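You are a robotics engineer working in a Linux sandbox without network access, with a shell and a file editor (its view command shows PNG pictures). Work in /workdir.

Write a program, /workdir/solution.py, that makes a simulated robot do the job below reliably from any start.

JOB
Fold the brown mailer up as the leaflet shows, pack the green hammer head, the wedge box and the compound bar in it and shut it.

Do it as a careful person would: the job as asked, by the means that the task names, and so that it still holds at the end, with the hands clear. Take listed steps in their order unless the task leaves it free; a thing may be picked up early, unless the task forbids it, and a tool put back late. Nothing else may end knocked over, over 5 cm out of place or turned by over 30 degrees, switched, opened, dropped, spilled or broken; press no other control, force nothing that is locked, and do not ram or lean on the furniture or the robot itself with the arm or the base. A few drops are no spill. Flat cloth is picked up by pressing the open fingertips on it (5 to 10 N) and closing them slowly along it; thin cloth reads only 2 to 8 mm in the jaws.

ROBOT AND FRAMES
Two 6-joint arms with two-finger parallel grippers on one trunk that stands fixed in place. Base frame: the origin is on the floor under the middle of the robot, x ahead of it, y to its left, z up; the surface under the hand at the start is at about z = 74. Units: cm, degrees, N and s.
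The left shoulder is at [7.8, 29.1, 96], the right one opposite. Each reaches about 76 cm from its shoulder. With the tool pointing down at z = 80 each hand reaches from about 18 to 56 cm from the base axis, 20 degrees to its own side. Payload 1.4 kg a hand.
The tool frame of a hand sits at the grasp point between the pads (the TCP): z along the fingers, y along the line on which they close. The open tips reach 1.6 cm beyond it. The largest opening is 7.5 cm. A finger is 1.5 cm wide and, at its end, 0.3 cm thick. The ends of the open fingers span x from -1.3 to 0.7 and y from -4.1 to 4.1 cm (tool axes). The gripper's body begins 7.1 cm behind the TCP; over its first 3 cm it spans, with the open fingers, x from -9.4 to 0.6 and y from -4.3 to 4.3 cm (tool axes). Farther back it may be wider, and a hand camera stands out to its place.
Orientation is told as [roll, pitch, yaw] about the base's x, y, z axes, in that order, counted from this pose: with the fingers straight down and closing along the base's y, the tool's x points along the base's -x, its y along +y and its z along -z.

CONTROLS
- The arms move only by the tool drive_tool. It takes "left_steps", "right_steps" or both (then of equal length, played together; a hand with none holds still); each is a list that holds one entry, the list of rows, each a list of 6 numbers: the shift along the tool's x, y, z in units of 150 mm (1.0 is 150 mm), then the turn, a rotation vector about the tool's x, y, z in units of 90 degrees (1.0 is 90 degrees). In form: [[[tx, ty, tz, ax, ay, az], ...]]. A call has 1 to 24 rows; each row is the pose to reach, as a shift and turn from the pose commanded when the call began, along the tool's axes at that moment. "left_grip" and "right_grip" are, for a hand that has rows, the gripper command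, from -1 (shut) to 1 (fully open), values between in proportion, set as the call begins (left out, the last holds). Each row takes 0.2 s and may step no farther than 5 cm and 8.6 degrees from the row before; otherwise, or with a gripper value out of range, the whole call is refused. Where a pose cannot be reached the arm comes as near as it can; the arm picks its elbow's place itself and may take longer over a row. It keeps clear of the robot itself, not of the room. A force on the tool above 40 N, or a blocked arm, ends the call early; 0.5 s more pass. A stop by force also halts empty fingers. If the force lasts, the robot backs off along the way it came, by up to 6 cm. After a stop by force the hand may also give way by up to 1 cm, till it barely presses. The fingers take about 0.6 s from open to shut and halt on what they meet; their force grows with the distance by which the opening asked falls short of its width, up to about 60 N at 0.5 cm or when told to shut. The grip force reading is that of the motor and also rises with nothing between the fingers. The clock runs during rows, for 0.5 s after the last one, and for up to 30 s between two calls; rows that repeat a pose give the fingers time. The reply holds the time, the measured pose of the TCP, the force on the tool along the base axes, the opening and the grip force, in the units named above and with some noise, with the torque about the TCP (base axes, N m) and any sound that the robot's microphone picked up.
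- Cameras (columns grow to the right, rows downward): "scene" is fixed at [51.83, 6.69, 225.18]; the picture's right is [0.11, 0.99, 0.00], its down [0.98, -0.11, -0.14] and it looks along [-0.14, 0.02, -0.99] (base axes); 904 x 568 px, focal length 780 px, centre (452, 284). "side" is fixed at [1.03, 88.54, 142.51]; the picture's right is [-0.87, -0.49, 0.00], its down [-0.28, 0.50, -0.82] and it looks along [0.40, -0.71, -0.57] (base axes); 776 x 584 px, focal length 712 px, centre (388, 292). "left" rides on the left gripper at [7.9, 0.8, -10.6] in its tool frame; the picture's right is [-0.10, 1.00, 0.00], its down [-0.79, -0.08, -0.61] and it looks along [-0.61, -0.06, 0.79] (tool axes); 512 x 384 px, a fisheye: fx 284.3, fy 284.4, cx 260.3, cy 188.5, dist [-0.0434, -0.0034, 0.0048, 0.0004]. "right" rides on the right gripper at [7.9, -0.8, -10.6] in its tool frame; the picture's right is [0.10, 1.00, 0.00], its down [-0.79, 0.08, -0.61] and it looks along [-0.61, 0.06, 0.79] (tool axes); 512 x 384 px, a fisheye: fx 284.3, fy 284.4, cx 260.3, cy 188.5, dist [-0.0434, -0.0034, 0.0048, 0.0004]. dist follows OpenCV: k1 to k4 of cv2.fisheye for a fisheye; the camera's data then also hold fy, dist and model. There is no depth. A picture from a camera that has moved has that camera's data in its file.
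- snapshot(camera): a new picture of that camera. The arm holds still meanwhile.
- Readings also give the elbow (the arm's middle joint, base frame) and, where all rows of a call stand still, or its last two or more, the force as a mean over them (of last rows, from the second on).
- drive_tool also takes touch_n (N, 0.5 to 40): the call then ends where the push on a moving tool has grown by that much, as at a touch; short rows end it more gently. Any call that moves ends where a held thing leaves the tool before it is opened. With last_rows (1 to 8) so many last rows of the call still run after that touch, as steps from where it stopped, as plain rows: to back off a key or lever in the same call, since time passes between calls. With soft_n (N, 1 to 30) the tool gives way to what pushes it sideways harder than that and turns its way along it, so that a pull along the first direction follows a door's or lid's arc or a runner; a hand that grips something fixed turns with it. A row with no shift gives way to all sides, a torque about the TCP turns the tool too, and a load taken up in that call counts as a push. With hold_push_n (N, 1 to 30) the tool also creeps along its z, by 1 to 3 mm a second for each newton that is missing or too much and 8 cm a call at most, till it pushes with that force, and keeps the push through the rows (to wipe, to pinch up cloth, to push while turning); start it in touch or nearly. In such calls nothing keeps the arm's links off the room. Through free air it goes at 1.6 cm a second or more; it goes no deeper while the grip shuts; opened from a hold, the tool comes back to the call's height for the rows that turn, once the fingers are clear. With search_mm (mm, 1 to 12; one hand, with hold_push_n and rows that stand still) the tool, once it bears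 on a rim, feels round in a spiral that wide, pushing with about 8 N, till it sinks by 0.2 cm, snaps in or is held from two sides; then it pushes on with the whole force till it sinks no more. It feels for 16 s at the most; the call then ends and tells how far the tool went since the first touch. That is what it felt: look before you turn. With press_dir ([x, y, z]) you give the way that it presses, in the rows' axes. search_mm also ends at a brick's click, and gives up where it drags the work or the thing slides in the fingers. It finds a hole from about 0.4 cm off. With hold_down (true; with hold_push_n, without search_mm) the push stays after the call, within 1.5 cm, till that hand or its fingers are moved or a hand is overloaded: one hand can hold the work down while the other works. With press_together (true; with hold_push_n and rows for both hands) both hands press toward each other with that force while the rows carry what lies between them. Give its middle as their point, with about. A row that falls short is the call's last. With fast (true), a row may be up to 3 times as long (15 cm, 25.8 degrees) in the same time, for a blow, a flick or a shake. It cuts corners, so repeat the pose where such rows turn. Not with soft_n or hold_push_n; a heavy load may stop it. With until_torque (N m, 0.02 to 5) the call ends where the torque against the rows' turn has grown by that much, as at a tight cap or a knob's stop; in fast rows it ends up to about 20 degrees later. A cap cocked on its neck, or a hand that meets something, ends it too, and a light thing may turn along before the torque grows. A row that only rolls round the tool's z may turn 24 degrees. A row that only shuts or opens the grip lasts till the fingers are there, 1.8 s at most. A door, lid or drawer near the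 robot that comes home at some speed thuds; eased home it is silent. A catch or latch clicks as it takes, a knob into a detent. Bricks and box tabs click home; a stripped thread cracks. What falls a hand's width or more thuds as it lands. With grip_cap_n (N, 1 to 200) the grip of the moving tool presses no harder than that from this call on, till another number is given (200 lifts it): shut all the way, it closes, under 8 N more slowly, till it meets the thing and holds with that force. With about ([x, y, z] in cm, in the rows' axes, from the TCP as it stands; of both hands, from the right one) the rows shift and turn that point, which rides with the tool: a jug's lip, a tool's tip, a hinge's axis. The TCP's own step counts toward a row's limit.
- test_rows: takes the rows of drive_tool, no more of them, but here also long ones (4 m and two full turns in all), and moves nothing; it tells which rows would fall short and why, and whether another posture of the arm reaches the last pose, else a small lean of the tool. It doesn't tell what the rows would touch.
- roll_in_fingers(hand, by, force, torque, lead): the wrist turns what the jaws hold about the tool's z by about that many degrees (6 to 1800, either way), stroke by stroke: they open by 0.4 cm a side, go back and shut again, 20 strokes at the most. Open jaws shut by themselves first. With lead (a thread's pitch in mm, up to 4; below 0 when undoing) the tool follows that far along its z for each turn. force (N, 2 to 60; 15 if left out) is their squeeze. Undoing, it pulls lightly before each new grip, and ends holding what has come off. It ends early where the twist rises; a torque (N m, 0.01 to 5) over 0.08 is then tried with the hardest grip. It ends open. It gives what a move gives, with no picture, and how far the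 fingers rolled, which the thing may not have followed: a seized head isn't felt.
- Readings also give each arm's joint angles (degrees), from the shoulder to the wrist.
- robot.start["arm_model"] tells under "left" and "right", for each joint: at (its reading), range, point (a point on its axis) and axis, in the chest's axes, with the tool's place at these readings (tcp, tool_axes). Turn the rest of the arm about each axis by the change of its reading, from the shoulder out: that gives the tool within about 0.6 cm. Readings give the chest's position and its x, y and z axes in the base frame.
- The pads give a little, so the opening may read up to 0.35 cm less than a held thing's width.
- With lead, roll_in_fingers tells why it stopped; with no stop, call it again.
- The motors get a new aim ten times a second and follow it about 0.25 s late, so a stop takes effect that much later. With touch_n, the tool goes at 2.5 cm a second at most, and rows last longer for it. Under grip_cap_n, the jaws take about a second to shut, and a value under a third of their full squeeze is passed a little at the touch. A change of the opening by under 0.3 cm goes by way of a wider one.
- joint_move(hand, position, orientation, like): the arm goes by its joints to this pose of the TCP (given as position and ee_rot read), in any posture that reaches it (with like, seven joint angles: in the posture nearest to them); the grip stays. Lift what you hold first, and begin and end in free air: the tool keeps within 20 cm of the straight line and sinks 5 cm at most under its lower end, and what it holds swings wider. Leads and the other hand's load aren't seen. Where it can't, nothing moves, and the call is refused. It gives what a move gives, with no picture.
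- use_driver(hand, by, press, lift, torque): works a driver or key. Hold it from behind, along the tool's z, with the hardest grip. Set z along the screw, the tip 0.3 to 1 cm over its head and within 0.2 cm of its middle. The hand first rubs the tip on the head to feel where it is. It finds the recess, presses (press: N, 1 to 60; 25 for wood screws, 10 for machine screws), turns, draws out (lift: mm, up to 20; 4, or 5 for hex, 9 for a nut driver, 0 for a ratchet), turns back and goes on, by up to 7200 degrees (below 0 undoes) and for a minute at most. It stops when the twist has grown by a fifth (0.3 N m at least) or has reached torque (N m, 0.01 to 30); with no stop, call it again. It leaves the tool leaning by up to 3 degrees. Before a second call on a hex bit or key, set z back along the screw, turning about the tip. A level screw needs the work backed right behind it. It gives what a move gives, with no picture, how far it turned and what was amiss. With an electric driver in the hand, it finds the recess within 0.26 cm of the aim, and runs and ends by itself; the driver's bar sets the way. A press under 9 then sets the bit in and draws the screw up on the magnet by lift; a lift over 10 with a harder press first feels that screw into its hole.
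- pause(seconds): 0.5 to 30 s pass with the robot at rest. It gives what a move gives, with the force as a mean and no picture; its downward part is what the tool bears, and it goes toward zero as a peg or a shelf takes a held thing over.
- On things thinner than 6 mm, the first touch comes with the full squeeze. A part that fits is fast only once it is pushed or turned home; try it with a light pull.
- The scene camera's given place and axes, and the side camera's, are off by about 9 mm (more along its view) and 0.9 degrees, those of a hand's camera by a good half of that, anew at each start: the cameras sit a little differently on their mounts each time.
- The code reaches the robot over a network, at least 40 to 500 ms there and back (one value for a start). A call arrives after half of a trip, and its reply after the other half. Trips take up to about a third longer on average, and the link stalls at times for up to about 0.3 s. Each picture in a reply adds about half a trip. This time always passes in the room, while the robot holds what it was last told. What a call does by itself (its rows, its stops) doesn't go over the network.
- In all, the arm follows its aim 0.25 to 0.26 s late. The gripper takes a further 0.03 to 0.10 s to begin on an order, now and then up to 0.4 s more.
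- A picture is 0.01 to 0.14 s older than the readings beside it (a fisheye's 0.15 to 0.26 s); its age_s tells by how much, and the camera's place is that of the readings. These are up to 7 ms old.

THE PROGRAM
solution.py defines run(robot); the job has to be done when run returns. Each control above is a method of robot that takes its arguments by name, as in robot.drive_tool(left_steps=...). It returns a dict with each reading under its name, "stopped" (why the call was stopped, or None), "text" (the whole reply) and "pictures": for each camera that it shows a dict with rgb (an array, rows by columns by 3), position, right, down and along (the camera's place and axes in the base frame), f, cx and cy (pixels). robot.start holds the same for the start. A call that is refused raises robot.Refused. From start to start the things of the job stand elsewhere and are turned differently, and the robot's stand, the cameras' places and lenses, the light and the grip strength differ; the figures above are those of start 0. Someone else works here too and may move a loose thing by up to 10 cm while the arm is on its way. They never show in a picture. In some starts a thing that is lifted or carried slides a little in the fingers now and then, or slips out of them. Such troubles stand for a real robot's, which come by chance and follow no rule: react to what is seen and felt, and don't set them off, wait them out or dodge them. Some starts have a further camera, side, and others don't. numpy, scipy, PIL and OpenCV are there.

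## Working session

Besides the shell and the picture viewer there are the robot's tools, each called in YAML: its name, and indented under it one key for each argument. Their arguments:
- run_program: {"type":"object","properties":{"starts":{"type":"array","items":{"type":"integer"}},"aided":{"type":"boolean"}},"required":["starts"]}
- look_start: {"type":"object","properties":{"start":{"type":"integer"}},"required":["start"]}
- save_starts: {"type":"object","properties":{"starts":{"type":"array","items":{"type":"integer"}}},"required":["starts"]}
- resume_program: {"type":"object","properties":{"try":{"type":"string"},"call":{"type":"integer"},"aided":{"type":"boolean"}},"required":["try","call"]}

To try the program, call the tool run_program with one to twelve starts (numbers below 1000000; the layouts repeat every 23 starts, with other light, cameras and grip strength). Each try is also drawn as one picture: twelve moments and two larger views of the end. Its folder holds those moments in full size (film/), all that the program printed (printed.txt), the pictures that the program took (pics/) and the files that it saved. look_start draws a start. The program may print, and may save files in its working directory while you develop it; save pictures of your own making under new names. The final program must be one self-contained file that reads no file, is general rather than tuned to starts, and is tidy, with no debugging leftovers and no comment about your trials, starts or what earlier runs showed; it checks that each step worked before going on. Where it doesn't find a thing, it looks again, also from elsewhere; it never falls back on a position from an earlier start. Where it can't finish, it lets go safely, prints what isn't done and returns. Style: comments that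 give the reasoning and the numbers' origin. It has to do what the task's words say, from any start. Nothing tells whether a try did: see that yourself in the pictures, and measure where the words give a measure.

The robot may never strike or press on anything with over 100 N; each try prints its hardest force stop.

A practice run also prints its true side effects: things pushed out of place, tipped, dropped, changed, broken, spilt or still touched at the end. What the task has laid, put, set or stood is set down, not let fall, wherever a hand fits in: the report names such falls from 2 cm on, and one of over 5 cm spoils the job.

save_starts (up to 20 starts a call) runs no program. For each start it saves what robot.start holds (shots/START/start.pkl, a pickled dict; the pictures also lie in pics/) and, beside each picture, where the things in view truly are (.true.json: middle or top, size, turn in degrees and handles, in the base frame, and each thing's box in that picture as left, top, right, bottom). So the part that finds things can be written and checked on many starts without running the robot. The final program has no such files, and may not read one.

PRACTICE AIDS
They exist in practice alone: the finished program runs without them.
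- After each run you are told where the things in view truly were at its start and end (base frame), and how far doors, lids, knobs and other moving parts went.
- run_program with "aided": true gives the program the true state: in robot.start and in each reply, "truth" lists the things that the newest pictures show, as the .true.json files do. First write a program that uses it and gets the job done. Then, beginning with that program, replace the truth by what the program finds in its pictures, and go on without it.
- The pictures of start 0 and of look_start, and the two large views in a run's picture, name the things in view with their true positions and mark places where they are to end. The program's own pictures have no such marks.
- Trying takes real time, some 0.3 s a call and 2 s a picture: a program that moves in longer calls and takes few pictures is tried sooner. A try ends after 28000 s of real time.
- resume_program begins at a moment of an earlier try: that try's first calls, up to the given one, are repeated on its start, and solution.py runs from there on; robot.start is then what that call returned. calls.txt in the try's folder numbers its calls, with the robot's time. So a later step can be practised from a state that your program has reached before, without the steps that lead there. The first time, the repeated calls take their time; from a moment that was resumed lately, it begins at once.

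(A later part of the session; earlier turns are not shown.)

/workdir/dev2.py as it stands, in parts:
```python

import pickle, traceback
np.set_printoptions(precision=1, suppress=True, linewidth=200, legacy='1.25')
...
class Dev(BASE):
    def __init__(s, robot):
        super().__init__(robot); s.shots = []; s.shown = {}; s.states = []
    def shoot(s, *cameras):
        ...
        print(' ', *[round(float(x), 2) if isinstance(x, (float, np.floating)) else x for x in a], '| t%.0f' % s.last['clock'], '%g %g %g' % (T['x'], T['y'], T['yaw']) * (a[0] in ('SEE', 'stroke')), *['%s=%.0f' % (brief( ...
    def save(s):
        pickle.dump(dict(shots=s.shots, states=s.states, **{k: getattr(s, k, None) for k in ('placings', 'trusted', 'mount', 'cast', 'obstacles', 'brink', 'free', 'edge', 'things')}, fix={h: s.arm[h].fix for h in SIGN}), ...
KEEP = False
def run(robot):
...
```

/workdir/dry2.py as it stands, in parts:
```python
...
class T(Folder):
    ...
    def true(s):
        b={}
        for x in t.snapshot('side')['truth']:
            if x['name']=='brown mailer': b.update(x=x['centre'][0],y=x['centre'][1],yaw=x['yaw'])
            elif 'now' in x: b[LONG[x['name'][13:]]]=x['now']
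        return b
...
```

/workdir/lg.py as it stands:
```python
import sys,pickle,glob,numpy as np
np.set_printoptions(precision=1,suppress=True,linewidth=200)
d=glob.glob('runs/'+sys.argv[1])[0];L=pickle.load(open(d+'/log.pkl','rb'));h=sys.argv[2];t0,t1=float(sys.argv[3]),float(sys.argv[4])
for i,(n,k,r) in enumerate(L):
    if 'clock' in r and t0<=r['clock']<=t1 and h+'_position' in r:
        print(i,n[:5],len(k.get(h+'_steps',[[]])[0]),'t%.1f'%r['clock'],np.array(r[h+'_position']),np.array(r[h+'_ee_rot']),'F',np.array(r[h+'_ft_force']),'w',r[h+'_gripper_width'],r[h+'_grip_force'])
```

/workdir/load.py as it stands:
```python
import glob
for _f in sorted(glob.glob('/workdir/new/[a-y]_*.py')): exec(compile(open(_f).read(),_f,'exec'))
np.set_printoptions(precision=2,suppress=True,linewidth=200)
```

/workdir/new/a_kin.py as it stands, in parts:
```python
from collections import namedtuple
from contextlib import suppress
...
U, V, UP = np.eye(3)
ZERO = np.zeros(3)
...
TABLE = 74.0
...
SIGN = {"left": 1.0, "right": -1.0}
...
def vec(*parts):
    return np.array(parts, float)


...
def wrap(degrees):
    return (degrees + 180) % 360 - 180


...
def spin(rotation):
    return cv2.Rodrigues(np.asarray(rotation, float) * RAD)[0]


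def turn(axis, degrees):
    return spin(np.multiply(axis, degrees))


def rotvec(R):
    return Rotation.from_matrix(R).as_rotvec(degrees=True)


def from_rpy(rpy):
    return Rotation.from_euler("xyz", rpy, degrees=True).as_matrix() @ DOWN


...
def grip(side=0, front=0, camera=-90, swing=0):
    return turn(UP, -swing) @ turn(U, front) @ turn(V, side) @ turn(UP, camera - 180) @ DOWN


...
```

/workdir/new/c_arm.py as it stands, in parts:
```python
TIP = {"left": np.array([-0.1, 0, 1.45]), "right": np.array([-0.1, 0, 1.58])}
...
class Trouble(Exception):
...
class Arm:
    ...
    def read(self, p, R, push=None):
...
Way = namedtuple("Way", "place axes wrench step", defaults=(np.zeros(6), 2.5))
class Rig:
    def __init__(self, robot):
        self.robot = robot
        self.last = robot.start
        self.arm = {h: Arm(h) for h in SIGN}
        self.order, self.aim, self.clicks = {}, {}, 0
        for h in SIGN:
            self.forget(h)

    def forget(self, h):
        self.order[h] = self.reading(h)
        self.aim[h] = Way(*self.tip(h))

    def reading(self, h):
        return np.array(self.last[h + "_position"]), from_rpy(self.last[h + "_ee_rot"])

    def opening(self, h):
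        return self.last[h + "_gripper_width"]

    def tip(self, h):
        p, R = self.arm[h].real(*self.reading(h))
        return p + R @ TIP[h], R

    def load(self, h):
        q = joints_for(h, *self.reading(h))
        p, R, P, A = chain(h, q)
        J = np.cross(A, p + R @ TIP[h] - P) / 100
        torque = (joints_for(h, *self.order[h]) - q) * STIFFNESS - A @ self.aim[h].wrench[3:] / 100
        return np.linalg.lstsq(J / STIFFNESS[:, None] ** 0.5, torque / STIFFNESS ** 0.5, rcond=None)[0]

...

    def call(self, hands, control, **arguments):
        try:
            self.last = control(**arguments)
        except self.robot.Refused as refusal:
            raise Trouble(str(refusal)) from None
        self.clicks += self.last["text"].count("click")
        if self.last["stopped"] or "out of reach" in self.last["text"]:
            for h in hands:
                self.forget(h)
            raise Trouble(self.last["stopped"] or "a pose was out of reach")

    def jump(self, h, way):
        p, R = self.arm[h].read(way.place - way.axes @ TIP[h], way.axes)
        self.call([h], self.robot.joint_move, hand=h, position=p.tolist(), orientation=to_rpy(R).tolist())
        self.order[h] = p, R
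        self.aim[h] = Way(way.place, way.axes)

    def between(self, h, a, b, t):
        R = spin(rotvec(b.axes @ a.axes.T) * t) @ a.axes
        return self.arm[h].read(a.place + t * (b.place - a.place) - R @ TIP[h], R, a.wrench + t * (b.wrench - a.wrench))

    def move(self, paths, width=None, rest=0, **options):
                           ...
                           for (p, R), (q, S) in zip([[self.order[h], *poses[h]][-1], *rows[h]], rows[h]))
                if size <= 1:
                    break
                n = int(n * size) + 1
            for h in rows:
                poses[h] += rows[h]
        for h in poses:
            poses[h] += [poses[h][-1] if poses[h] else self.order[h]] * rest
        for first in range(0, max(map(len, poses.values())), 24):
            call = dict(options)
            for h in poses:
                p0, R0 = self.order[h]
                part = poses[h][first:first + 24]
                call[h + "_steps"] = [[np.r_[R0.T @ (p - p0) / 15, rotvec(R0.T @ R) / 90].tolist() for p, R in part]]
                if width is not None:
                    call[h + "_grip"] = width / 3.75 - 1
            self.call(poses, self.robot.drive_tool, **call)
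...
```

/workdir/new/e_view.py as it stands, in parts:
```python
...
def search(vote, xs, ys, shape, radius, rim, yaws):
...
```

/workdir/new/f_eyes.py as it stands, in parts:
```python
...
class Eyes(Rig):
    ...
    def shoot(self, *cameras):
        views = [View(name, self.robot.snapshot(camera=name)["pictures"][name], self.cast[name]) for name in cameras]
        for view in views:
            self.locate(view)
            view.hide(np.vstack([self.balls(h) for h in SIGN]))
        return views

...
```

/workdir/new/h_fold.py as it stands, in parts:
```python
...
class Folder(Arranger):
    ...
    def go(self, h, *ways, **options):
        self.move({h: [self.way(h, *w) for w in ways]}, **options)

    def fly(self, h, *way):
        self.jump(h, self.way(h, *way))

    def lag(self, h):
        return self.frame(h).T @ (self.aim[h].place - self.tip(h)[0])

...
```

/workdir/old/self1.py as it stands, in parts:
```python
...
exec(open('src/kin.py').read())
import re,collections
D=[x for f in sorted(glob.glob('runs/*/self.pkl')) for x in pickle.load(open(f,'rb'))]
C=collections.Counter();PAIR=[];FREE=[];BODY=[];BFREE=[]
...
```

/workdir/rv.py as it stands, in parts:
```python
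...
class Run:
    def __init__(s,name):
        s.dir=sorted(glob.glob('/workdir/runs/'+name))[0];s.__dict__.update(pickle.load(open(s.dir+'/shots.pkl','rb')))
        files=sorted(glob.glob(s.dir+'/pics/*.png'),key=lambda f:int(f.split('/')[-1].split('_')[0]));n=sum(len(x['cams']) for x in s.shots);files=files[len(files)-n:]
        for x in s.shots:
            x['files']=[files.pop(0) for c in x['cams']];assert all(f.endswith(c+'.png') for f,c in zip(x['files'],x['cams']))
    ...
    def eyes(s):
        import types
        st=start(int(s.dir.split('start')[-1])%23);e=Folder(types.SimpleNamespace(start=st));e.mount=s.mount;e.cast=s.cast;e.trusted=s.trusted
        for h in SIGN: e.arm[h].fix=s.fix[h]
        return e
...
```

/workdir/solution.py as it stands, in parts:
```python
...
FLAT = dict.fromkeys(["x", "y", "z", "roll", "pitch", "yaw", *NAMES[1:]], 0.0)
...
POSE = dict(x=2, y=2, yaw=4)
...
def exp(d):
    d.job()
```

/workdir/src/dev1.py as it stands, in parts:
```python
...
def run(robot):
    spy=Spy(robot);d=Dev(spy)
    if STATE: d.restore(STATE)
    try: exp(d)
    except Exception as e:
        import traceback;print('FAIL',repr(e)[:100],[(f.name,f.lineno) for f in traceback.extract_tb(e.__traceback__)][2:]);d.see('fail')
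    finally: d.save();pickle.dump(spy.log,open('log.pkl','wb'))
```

```bash
cd /workdir && python3 - <<'E'
p='new/c_arm.py';s=open(p).read()
a=s.index("        for first in range(0, max(map(len, poses.values())), 24):")
s=s[:a]+'''        self.drive(poses, {**options, **{h + "_grip": width / 3.75 - 1 for h in poses if width is not None}})
        self.aim.update({h: path[-1] for h, path in paths.items()})

    def drive(self, poses, options, patience=2):
        while any(poses.values()):
            steps = {h + "_steps": [[np.r_[S.T @ (p - q) / 15, rotvec(S.T @ R) / 90].tolist() for p, R in poses[h][:24]]]
                     for h in poses for q, S in [self.order[h]]}
            others = {h: self.order[h] for h in SIGN if h not in poses}
            try:
                self.call(self.robot.drive_tool, **steps, **options)
            except Trouble as trouble:
                jolt = re.search(r"row (\\d+).*force on the tool", str(trouble))
                if not (jolt and patience):
                    self.forget()
                    raise
                done, count = int(jolt[1]) - 1, max(map(len, poses.values()))
                left = {h: poses.get(h, [others.get(h)] * count)[done:] for h in SIGN}
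                self.order = {h: self.reading(h) for h in SIGN}
                back = {h: [midway(self.order[h], left[h][0], t) for t in np.arange(1, 6) / 6] for h in SIGN}
                return self.drive({h: back[h] + left[h] for h in SIGN}, options, patience - 1)
            self.order.update({h: rows[:24][-1] for h, rows in poses.items()})
            poses = {h: rows[24:] for h, rows in poses.items()}
'''
s=s.replace('''        for h in SIGN:
            self.forget(h)

    def forget(self, h):
        self.order[h] = self.reading(h)
        self.aim[h] = Way(*self.tip(h))
''','''        self.forget()

    def forget(self):
        self.order = {h: self.reading(h) for h in SIGN}
        self.aim = {h: Way(*self.tip(h)) for h in SIGN}
''').replace("self.order, self.aim, self.clicks = {}, {}, 0","self.clicks = 0")
open(p,'w').write(s)
E
python3 - <<'E'
import pickle,glob,re
seen={}
for f in sorted(glob.glob('/workdir/runs/*/log.pkl')):
    try: L=pickle.load(open(f,'rb'))
    except Exception: continue
    for i,e in enumerate(L):
        r=e[2] if len(e)>2 else e[-1]
        if isinstance(r,dict):
            for l in r.get('text','').split('\n'):
                if l and not l.startswith(('left_','right_','chest','clock','taken')) and 'joints allow' not in l and 'stops so far' not in l: seen.setdefault(re.sub(r'[-\d.]+|left|right','#',l)[:330],(f[14:-8],i))
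for k,v in seen.items(): print(v,k)
E
```

```text
('007_start6', 23) # hand out of reach, approached as far as the arm can: row # (row #: the arm would meet the robot's body; short by # cm and # degrees)
('010_start6', 26) stopped in row # (# hand): the force on the tool passed its limit at # N (the readings are from after the stop); the commanded pose is now the measured one
('010_start6', 45) # hand out of reach, approached as far as the arm can: row # (row #: the arm would meet the other arm; short by # cm and # degrees)
('012_start7', 5) # hand out of reach, approached as far as the arm can: row # (row #: joint # at its end (# is at the shoulder); short by # cm and # degrees)
('013_start18', 12) stopped in row # (# hand): the arm was blocked (hand on something outside); the commanded pose is now the measured one
('013_start6', 12) stopped in row # (# hand): the arm was blocked (arm near the other arm); the commanded pose is now the measured one
('015_start6', 5) the # forearm leant on something, up to # N
('015_start6', 5) stopped (# hand): the arm was blocked; the commanded pose is now the measured one
('016_start18', 32) stopped in row # (# hand): the arm was blocked (arm near the robot's body); the commanded pose is now the measured one
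('023_start6', 23) stopped in row # (# hand): the held thing # the tool; the commanded pose is now the measured one
('028_start18', 40) stopped (# hand): the held thing # the tool; the commanded pose is now the measured one
('037_start18', 9) heard: click, click
```

```bash
cd /workdir && python3 lg.py 050_start19 left 213 230; python3 - <<'E'
import pickle,glob,re
for f in sorted(glob.glob('/workdir/runs/*/log.pkl')):
    try: L=pickle.load(open(f,'rb'))
    except Exception: continue
    P=None
    for i,e in enumerate(L):
        r=e[2] if len(e)>2 else e[-1]
        if isinstance(r,dict) and 'left_ft_force' in r:
            if P and (r.get('stopped') or 'out of reach' in r['text']):
                for h in ('left','right'):
                    if h+'_steps' not in e[1] and P[h+'_ft_force'][2]>7: print(f[14:-8],i,h,P[h+'_ft_force'],r[h+'_ft_force'],str(r['stopped'])[:70])
            P=r
E
```

```text
177 drive 3 t213.2 [40.   2.6 77. ] [ -2.2 -36.2 -94.4] F [-3.3  1.8  1.9] w 0.02 40.6
178 drive 6 t215.2 [39.7  3.1 75.7] [ -2.7 -35.2 -94.1] F [-0.7  0.2 22.3] w 0.02 40.0
179 drive 0 t217.8 [40.   2.5 76.2] [ -2.2 -37.1 -94.7] F [-0.2  0.4  0.4] w 0.02 39.7
007_start6 23 right [-2.3, -4.3, 15.8] [-1.0, -2.6, 15.3] None
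010_start6 26 right [-1.7, -0.8, 26.3] [0.5, -1.4, -1.0] stopped in row 3 (right hand): the force on the tool passed its limit 
013_start18 9 left [2.1, 0.3, 17.7] [2.9, 0.2, 17.1] None
013_start18 17 left [2.0, 0.7, 18.1] [2.3, 1.6, 17.5] None
013_start18 25 left [2.4, -0.3, 16.2] [2.8, 0.7, 16.9] None
013_start6 17 left [-0.4, 0.4, 13.4] [-0.3, 0.9, 13.8] None
013_start6 25 left [0.1, 0.6, 14.9] [0.4, 0.8, 15.2] None
015_start18 9 left [8.5, -0.3, 15.5] [4.5, -1.0, 16.6] None
015_start18 15 left [2.4, 0.4, 17.1] [4.1, -0.6, 16.5] None
015_start18 17 left [2.4, 0.3, 15.9] [3.0, 1.1, 15.8] None
015_start18 25 left [5.9, 1.0, 16.6] [2.3, 0.4, 17.5] None
015_start6 9 left [3.8, 0.3, 16.8] [2.2, 0.6, 18.0] None
015_start6 17 left [-1.4, 2.0, 17.6] [0.1, 1.9, 17.9] None
015_start6 25 left [-2.0, 2.8, 18.4] [1.2, 1.9, 18.2] None
016_start18 32 right [-2.8, -0.6, 15.1] [0.2, -0.5, 0.0] stopped in row 3 (left hand): the arm was blocked (arm near the robot'
016_start18 40 right [-1.3, -0.5, 15.4] [-0.3, 1.0, 15.3] None
016_start18 48 right [-2.8, -0.2, 15.3] [-0.4, -0.5, 16.9] None
022_start18 48 left [-2.2, 7.0, 28.8] [-0.7, 7.3, 27.1] None
022_start6 22 left [0.7, 1.3, 21.7] [0.0, 0.1, 0.1] stopped in row 5 (right hand): the force on the tool passed its limit 
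028_start18 40 left [-3.1, 4.3, 17.6] [-0.6, 0.2, 1.0] stopped (right hand): the held thing left the tool; the commanded pose
050_start1 199 left [-2.8, 1.4, 24.0] [-1.4, 0.6, 21.6] None
050_start19 179 left [-0.7, 0.2, 22.3] [-0.2, 0.4, 0.4] stopped in row 9 (right hand): the force on the tool passed its limit 
050_start9 243 left [-1.0, 1.7, 23.2] [-1.9, 1.1, 23.7] None
```

```bash
cd /workdir && python3 - <<'E'
p='new/c_arm.py';s=open(p).read()
a=s.index("    def call(self");b=s.index("    def jump(")
s=s[:a]+'''    def call(self, hands, control, **arguments):
        try:
            self.last = control(**arguments)
        except self.robot.Refused as refusal:
            raise Trouble(str(refusal)) from None
        self.clicks += self.last["text"].count("click")
        if self.last["stopped"] or "out of reach" in self.last["text"]:
            self.forget(SIGN if self.last["stopped"] else hands)
            raise Trouble(self.last["stopped"] or "a pose was out of reach")

'''+s[b:]
s=s.replace('''        self.forget()

    def forget(self):
        self.order = {h: self.reading(h) for h in SIGN}
        self.aim = {h: Way(*self.tip(h)) for h in SIGN}
''','''        self.forget(SIGN)

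    def forget(self, hands):
        for h in hands:
            self.order[h], self.aim[h] = self.reading(h), Way(*self.tip(h))
''').replace("self.clicks = 0","self.order, self.aim, self.clicks = {}, {}, 0")
a=s.index("    def drive(self")
s=s[:a]+'''    def drive(self, poses, options, patience=2):
        while count := max(map(len, poses.values())):
            steps = {h + "_steps": [[np.r_[S.T @ (p - q) / 15, rotvec(S.T @ R) / 90].tolist() for p, R in poses[h][:24]]]
                     for h, (q, S) in self.order.items() if h in poses}
            both = {h: poses.get(h, [self.order[h]] * count) for h in SIGN}
            try:
                self.call(poses, self.robot.drive_tool, **steps, **options)
            except Trouble as trouble:
                jolt = re.search(r"row (\\d+).*force on the tool", str(trouble))
                if not (jolt and patience):
                    raise
                row, patience = int(jolt[1]) - 1, patience - 1
                options.pop("grip_cap_n", None)
                poses = {h: [midway(self.order[h], rows[row], t / 5) for t in range(1, 5)] + rows[row:] for h, rows in both.items()}
            else:
                self.order.update({h: rows[:24][-1] for h, rows in poses.items()})
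                poses = {h: rows[24:] for h, rows in poses.items()}
'''
s=s.replace('''        self.drive(poses, {**options''','''        aims = {**self.aim, **{h: path[-1] for h, path in paths.items()}}
        self.drive(poses, {**options''').replace("        self.aim.update({h: path[-1] for h, path in paths.items()})\n","        self.aim = aims\n")
s=s.replace('''        R = spin(rotvec(b.axes @ a.axes.T) * t) @ a.axes
        return self.arm[h].read(a.place + t * (b.place - a.place) - R @ TIP[h], R, a.wrench + t * (b.wrench - a.wrench))''','''        place, R = midway(a, b, t)
        return self.arm[h].read(place - R @ TIP[h], R, a.wrench + t * (b.wrench - a.wrench))''')
open(p,'w').write(s)
p='new/a_kin.py';s=open(p).read()
s=s.replace("from collections","import re\nfrom collections",1).replace("def from_rpy","""def midway(a, b, t):
    return a[0] + t * (b[0] - a[0]), spin(rotvec(b[1] @ a[1].T) * t) @ a[1]


def from_rpy""")
open(p,'w').write(s)
p='dev2.py';s=open(p).read()
s=s.replace("        super().__init__(robot); s.shots","""        if STATE:
            Rig.__init__(s, robot); s.__dict__.update(pickle.loads(zlib.decompress(base64.b64decode(STATE)))); s.aim = {h: Way(*w) for h, w in s.aim.items()}; robot.true.update(s.truth0)
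        else: super().__init__(robot)
        s.shots""").replace("import pickle, traceback","import pickle, traceback, zlib, base64").replace("KEEP = False","KEEP = False; STATE = None")
s=s.replace("    def save(s):","""    def keep(s, tag):
        d = {k: v for k, v in s.__dict__.items() if k not in ('robot', 'last', 'shots', 'states', 'shown')}
        d.update(aim={h: tuple(w) for h, w in s.aim.items()}, sightings=[], arm=None, fix={h: s.arm[h].fix for h in SIGN}, truth0=dict(s.robot.true)); del d['arm']
        s.states.append((len(s.robot.log), tag, zlib.compress(pickle.dumps(d)))); print('#%d' % len(s.robot.log), tag)
    def attempt(s, action, *a):
        s.keep(' '.join([action.__name__, *map(str, a)])); return super().attempt(action, *a)
    def save(s):""").replace("robot.true.update(s.truth0)","robot.true.update(s.truth0)\n            for h in SIGN: s.arm[h].fix = s.fix[h]")
open(p,'w').write(s)
E
cat > mk.py <<'E'
"""mk.py CLASS body [run call]"""
import sys,glob,pickle,base64
st=''
if len(sys.argv)>3:
    S=pickle.load(open(glob.glob('runs/'+sys.argv[3])[0]+'/shots.pkl','rb'))['states'];st='STATE=%r\n'%base64.b64encode([z for n,t,z in S if n==int(sys.argv[4])][-1])
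open('solution.py','w').write(''.join(open(f).read() for f in sorted(glob.glob('new/[a-y]_*.py')))+'\nBASE=%s\n'%sys.argv[1]+open('dev2.py').read()+st+'\nL,R="left","right"\ndef exp(d):\n    %s\n'%sys.argv[2])
E
cat > q8.py <<'E'
from rv import *
import zlib
for s in (0,19):
    r=Run('050_start%d'%s);e=r.eyes();x=[x for x in r.shots if 'calibrate' in x['tag']][-1];T=x['true'];box={**FLAT,**dict(zip(POSE,r.placings[-1]))}
    d={k:getattr(r,k) for k in ('placings','trusted','mount','cast','obstacles','brink','free','edge','things','fix')}
    d.update(box=box,bracket=e.bracket,fixed=[c for c in r.mount if c not in SIGN],truth0=T,G=(vec(box['x'],box['y'],TABLE),vec(T['x'],T['y'],0),wrap(box['yaw']-T['yaw'])))
    P=pickle.load(open(r.dir+'/shots.pkl','rb'));P['states']=[(x['call'],'x',zlib.compress(pickle.dumps(d)))];pickle.dump(P,open(r.dir+'/shots.pkl','wb'));print(s,x['call'])
E
python3 q8.py; sed -n '1,2p;140,146p' runs/050_start0/calls.txt | cut -c1-150
```

```text
0 143
19 157
1 1.3 s joint_move
2 2.8 s joint_move
140 132.4 s snapshot
141 133.8 s joint_move
142 133.9 s snapshot
143 134.1 s snapshot
144 137.6 s joint_move
145 138.7 s drive_tool
146 140.6 s drive_tool
```

```bash
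cd /workdir && cat > /tmp/body.py <<'E'
h='right';crease=(4,-6.15);out=-V;depth=6.7
    def T(tag):
        d.shoot('left');_print(tag,d.opening(h),d.last['right_grip_force'],d.last['right_ft_force'],'fr',d.robot.true['front'],'hand %.1f'%np.degrees(np.arcsin(d.tip(h)[1][2,1])), 'z out/in',[round(100*((d.tip(h)[0]+k*d.tip(h)[1][:,1]*d.opening(h)/2)[2]-74)) for k in (1,-1)])
    axis=np.cross(out,UP);upright=grip(camera=0);inner=-np.sign(upright[:,1]@out);root=vec(*crease,.28)-.4*out
    def at(angle,force=0,share=1.05,z=0,step=2.5):
        R=turn(axis,angle-2.2)@upright
        return root+shift+z*UP-inner*R[:,1]*width*(1-share),R,-force*UP,step,inner*width*(share-.5)
    width,shift=7.5,ZERO;press=18
    d.fly(h,*at(0,z=6))
    for sq,groups in ((10,((1,2,3,5,8),(12,),(16,),(20,),(26,),(33,))),(16,((4,12,20,28,35),)),(22,((4,12,20,28,35),))):
        d.go(h,at(0,z=1.5),at(0,z=.8),width=width,grip_cap_n=200);shift=d.lag(h)*[1,1,0]
        d.go(h,at(0,step=.4),at(0,press,.77));T('down')
        d.go(h,*[at(0,press,s) for s in (.8,.82,.85,.9)],width=depth-1.3,grip_cap_n=sq);width=d.opening(h);T('shut')
        for g in groups:
            d.go(h,*[at(a,press) for a in g]);T(g[-1]);angle=g[-1]
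            if d.opening(h)<5.9: break
        ok=d.opening(h)>5.9;width=7.5
        d.go(h,at(angle,press),at(angle/2+4,press*.7,1),at(8,6,1),at(8),at(4,z=1.5),width=width,grip_cap_n=200);T('off')
        if ok: break
E
python3 mk.py Folder "$(cat /tmp/body.py)" 050_start0 143 && python3 -c "import solution"
```

```text
(no output)
```

resume_program:
  try: "050_start0"
  call: 143
  aided: true

```text
start 0: the program crashed; ended at 161 s after 28 calls; force stops 0; side effects: none; picture: runs/051_start0/film.png
truly, at the start (base frame, cm): brown mailer middle [31.3, 12.7, 74.1], turned -129.0 degrees; green hammer head middle [29.9, 43.0, 75.1], turned 113.0 degrees; brown mailer inside top [31.7, 12.5, 74.3], turned -129.0 degrees; wedge box middle [34.5, -12.6, 74.9], turned -58.0 degrees; compound bar middle [36.4, -35.3, 74.9], turned -57.0 degrees; brown mailer right back ear middle [30.6, -3.1, 74.1], turned to 0.0 degrees (shut 90.0, open 0.0); brown mailer right wall top middle [20.4, -0.8, 74.1], turned to 0.0 degrees (shut 90.0, open 0.0); brown mailer right outer wall middle [22.7, 2.0, 74.1], turned to 0.0 degrees (shut 90.0, open 0.0); brown mailer right inner wall middle [18.1, -3.6, 74.1], turned to 0.0 degrees (shut 90.0, open 0.0); brown mailer right lid wing middle [38.7, -8.3, 74.1], turned to 0.0 degrees (shut 90.0, open 0.0); brown mailer front wall middle [24.0, 18.7, 74.1], turned to 0.0 degrees (shut 90.0, open 0.0); brown mailer back wall middle [38.8, 6.7, 74.1], turned to -0.0 degrees (shut 90.0, open 0.0); brown mailer right front ear middle [16.0, 8.7, 74.1], turned to -0.0 degrees (shut 90.0, open 0.0); brown mailer lid middle [46.0, 0.9, 74.1], turned to -0.0 degrees (shut 90.0, open 0.0); brown mailer left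 front ear middle [32.1, 28.5, 74.1], turned to -0.0 degrees (shut 90.0, open 0.0); brown mailer left outer wall middle [39.9, 23.4, 74.1], turned to 0.0 degrees (shut 90.0, open 0.0)
truly, at the end (base frame, cm): brown mailer middle [37.1, -2.0, 74.2], turned -101.0 degrees; green hammer head middle [40.2, 46.1, 75.1], turned 116.0 degrees; brown mailer inside top [37.5, -2.1, 74.3], turned -101.0 degrees; wedge box middle [44.0, -44.7, 74.9], turned 155.0 degrees; compound bar middle [54.3, -44.3, 74.9], turned -17.0 degrees; brown mailer front wall middle [28.0, -0.3, 75.1], turned to 15.8 degrees (shut 90.0, open 0.0); brown mailer right front ear middle [25.6, -12.8, 75.0], turned to 0.1 degrees (shut 90.0, open 0.0); brown mailer right outer wall middle [34.5, -15.5, 74.2], turned to 0.2 degrees (shut 90.0, open 0.0); brown mailer right wall top middle [33.8, -19.1, 74.2], turned to -0.0 degrees (shut 90.0, open 0.0); brown mailer left front ear middle [30.5, 12.2, 75.0], turned to 0.1 degrees (shut 90.0, open 0.0); brown mailer right inner wall middle [33.1, -22.7, 74.2], turned to 0.0 degrees (shut 90.0, open 0.0); brown mailer back wall middle [46.5, -3.9, 74.2], turned to -0.0 degrees (shut 90.0, open 0.0); brown mailer right back ear middle [43.9, -16.4, 74.2], turned to 0.0 degrees (shut 90.0, open 0.0); brown mailer left outer wall middle [39.8, 11.4, 74.2], turned to 0.1 degrees (shut 90.0, open 0.0); brown mailer left wall top middle [40.5, 15.0, 74.2], turned to -0.0 degrees (shut 90.0, open 0.0); brown mailer left back ear middle [48.8, 8.7, 74.2], turned to 0.1 degrees (shut 90.0, open 0.0)
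truly, parts that move: brown mailer right back ear turns from 90 (shut) to 0 (open) degrees: 0 at the start, 0 to 0 on the way, 0 at the end; brown mailer right wall top turns from 90 (shut) to 0 (open) degrees: 0 at the start, 0 to 0 on the way, -0 at the end; brown mailer right outer wall turns from 90 (shut) to 0 (open) degrees: 0 at the start, 0 to 0.2 on the way, 0.2 at the end; brown mailer right inner wall turns from 90 (shut) to 0 (open) degrees: 0 at the start, 0 to 0 on the way, 0 at the end; brown mailer right lid wing turns from 90 (shut) to 0 (open) degrees: 0 at the start, 0 to 0 on the way, 0 at the end; brown mailer front wall turns from 90 (shut) to 0 (open) degrees: 0 at the start, 0 to 44.9 on the way, 15.8 at the end; brown mailer back wall turns from 90 (shut) to 0 (open) degrees: -0 at the start, -0.1 to -0 on the way, -0 at the end; brown mailer right front ear turns from 90 (shut) to 0 (open) degrees: -0 at the start, -0 to 0.1 on the way, 0.1 at the end
down 7.48 0.0 [-0.1, 2.0, 16.2] fr 0.1 hand -1.1 z out/in [-39, -25]
shut 6.86 7.1 [1.4, 1.7, 16.6] fr 0.1 hand -1.3 z out/in [-40, -24]
8 5.52 0.1 [2.1, 2.9, 16.1] fr 0.1 hand 6.4 z out/in [41, -21]
off 7.48 0.1 [1.2, 2.1, -0.4] fr 0.1 hand 2.6 z out/in [201, 167]
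down 7.47 0.1 [0.5, 2.8, 15.8] fr 0.1 hand -1.1 z out/in [-38, -24]
shut 7.05 13.4 [1.0, 2.0, 16.0] fr 0.3 hand -1.1 z out/in [-38, -25]
35 5.4 0.2 [1.6, 1.0, 13.8] fr 8.8 hand 32.6 z out/in [272, -19]
off 7.5 0.0 [3.6, 3.3, -1.1] fr 8.8 hand 2.4 z out/in [187, 155]
down 7.51 0.5 [-1.1, -0.7, 17.4] fr 8.8 hand -1.1 z out/in [-40, -25]
shut 6.44 17.3 [0.1, 3.7, 16.4] fr 9.2 hand -1.2 z out/in [-39, -25]
35 6.19 17.1 [-2.2, -0.9, 14.5] fr 44.9 hand 33.5 z out/in [324, -18]
off 7.5 0.1 [3.0, 1.4, -1.4] fr 15.8 hand 2.5 z out/in [200, 168]
Traceback (most recent call last):
  File "solution.py", line 1572, in run
    finally: open('notes.txt', 'w').write('\n'.join(NOTES) + '\n'); _print(NOTES[-1]); d.save(); pickle.dump(spy.log, open('log.pkl', 'wb'))
                                                                           ~~~~~^^^^
IndexError: list index out of range
```

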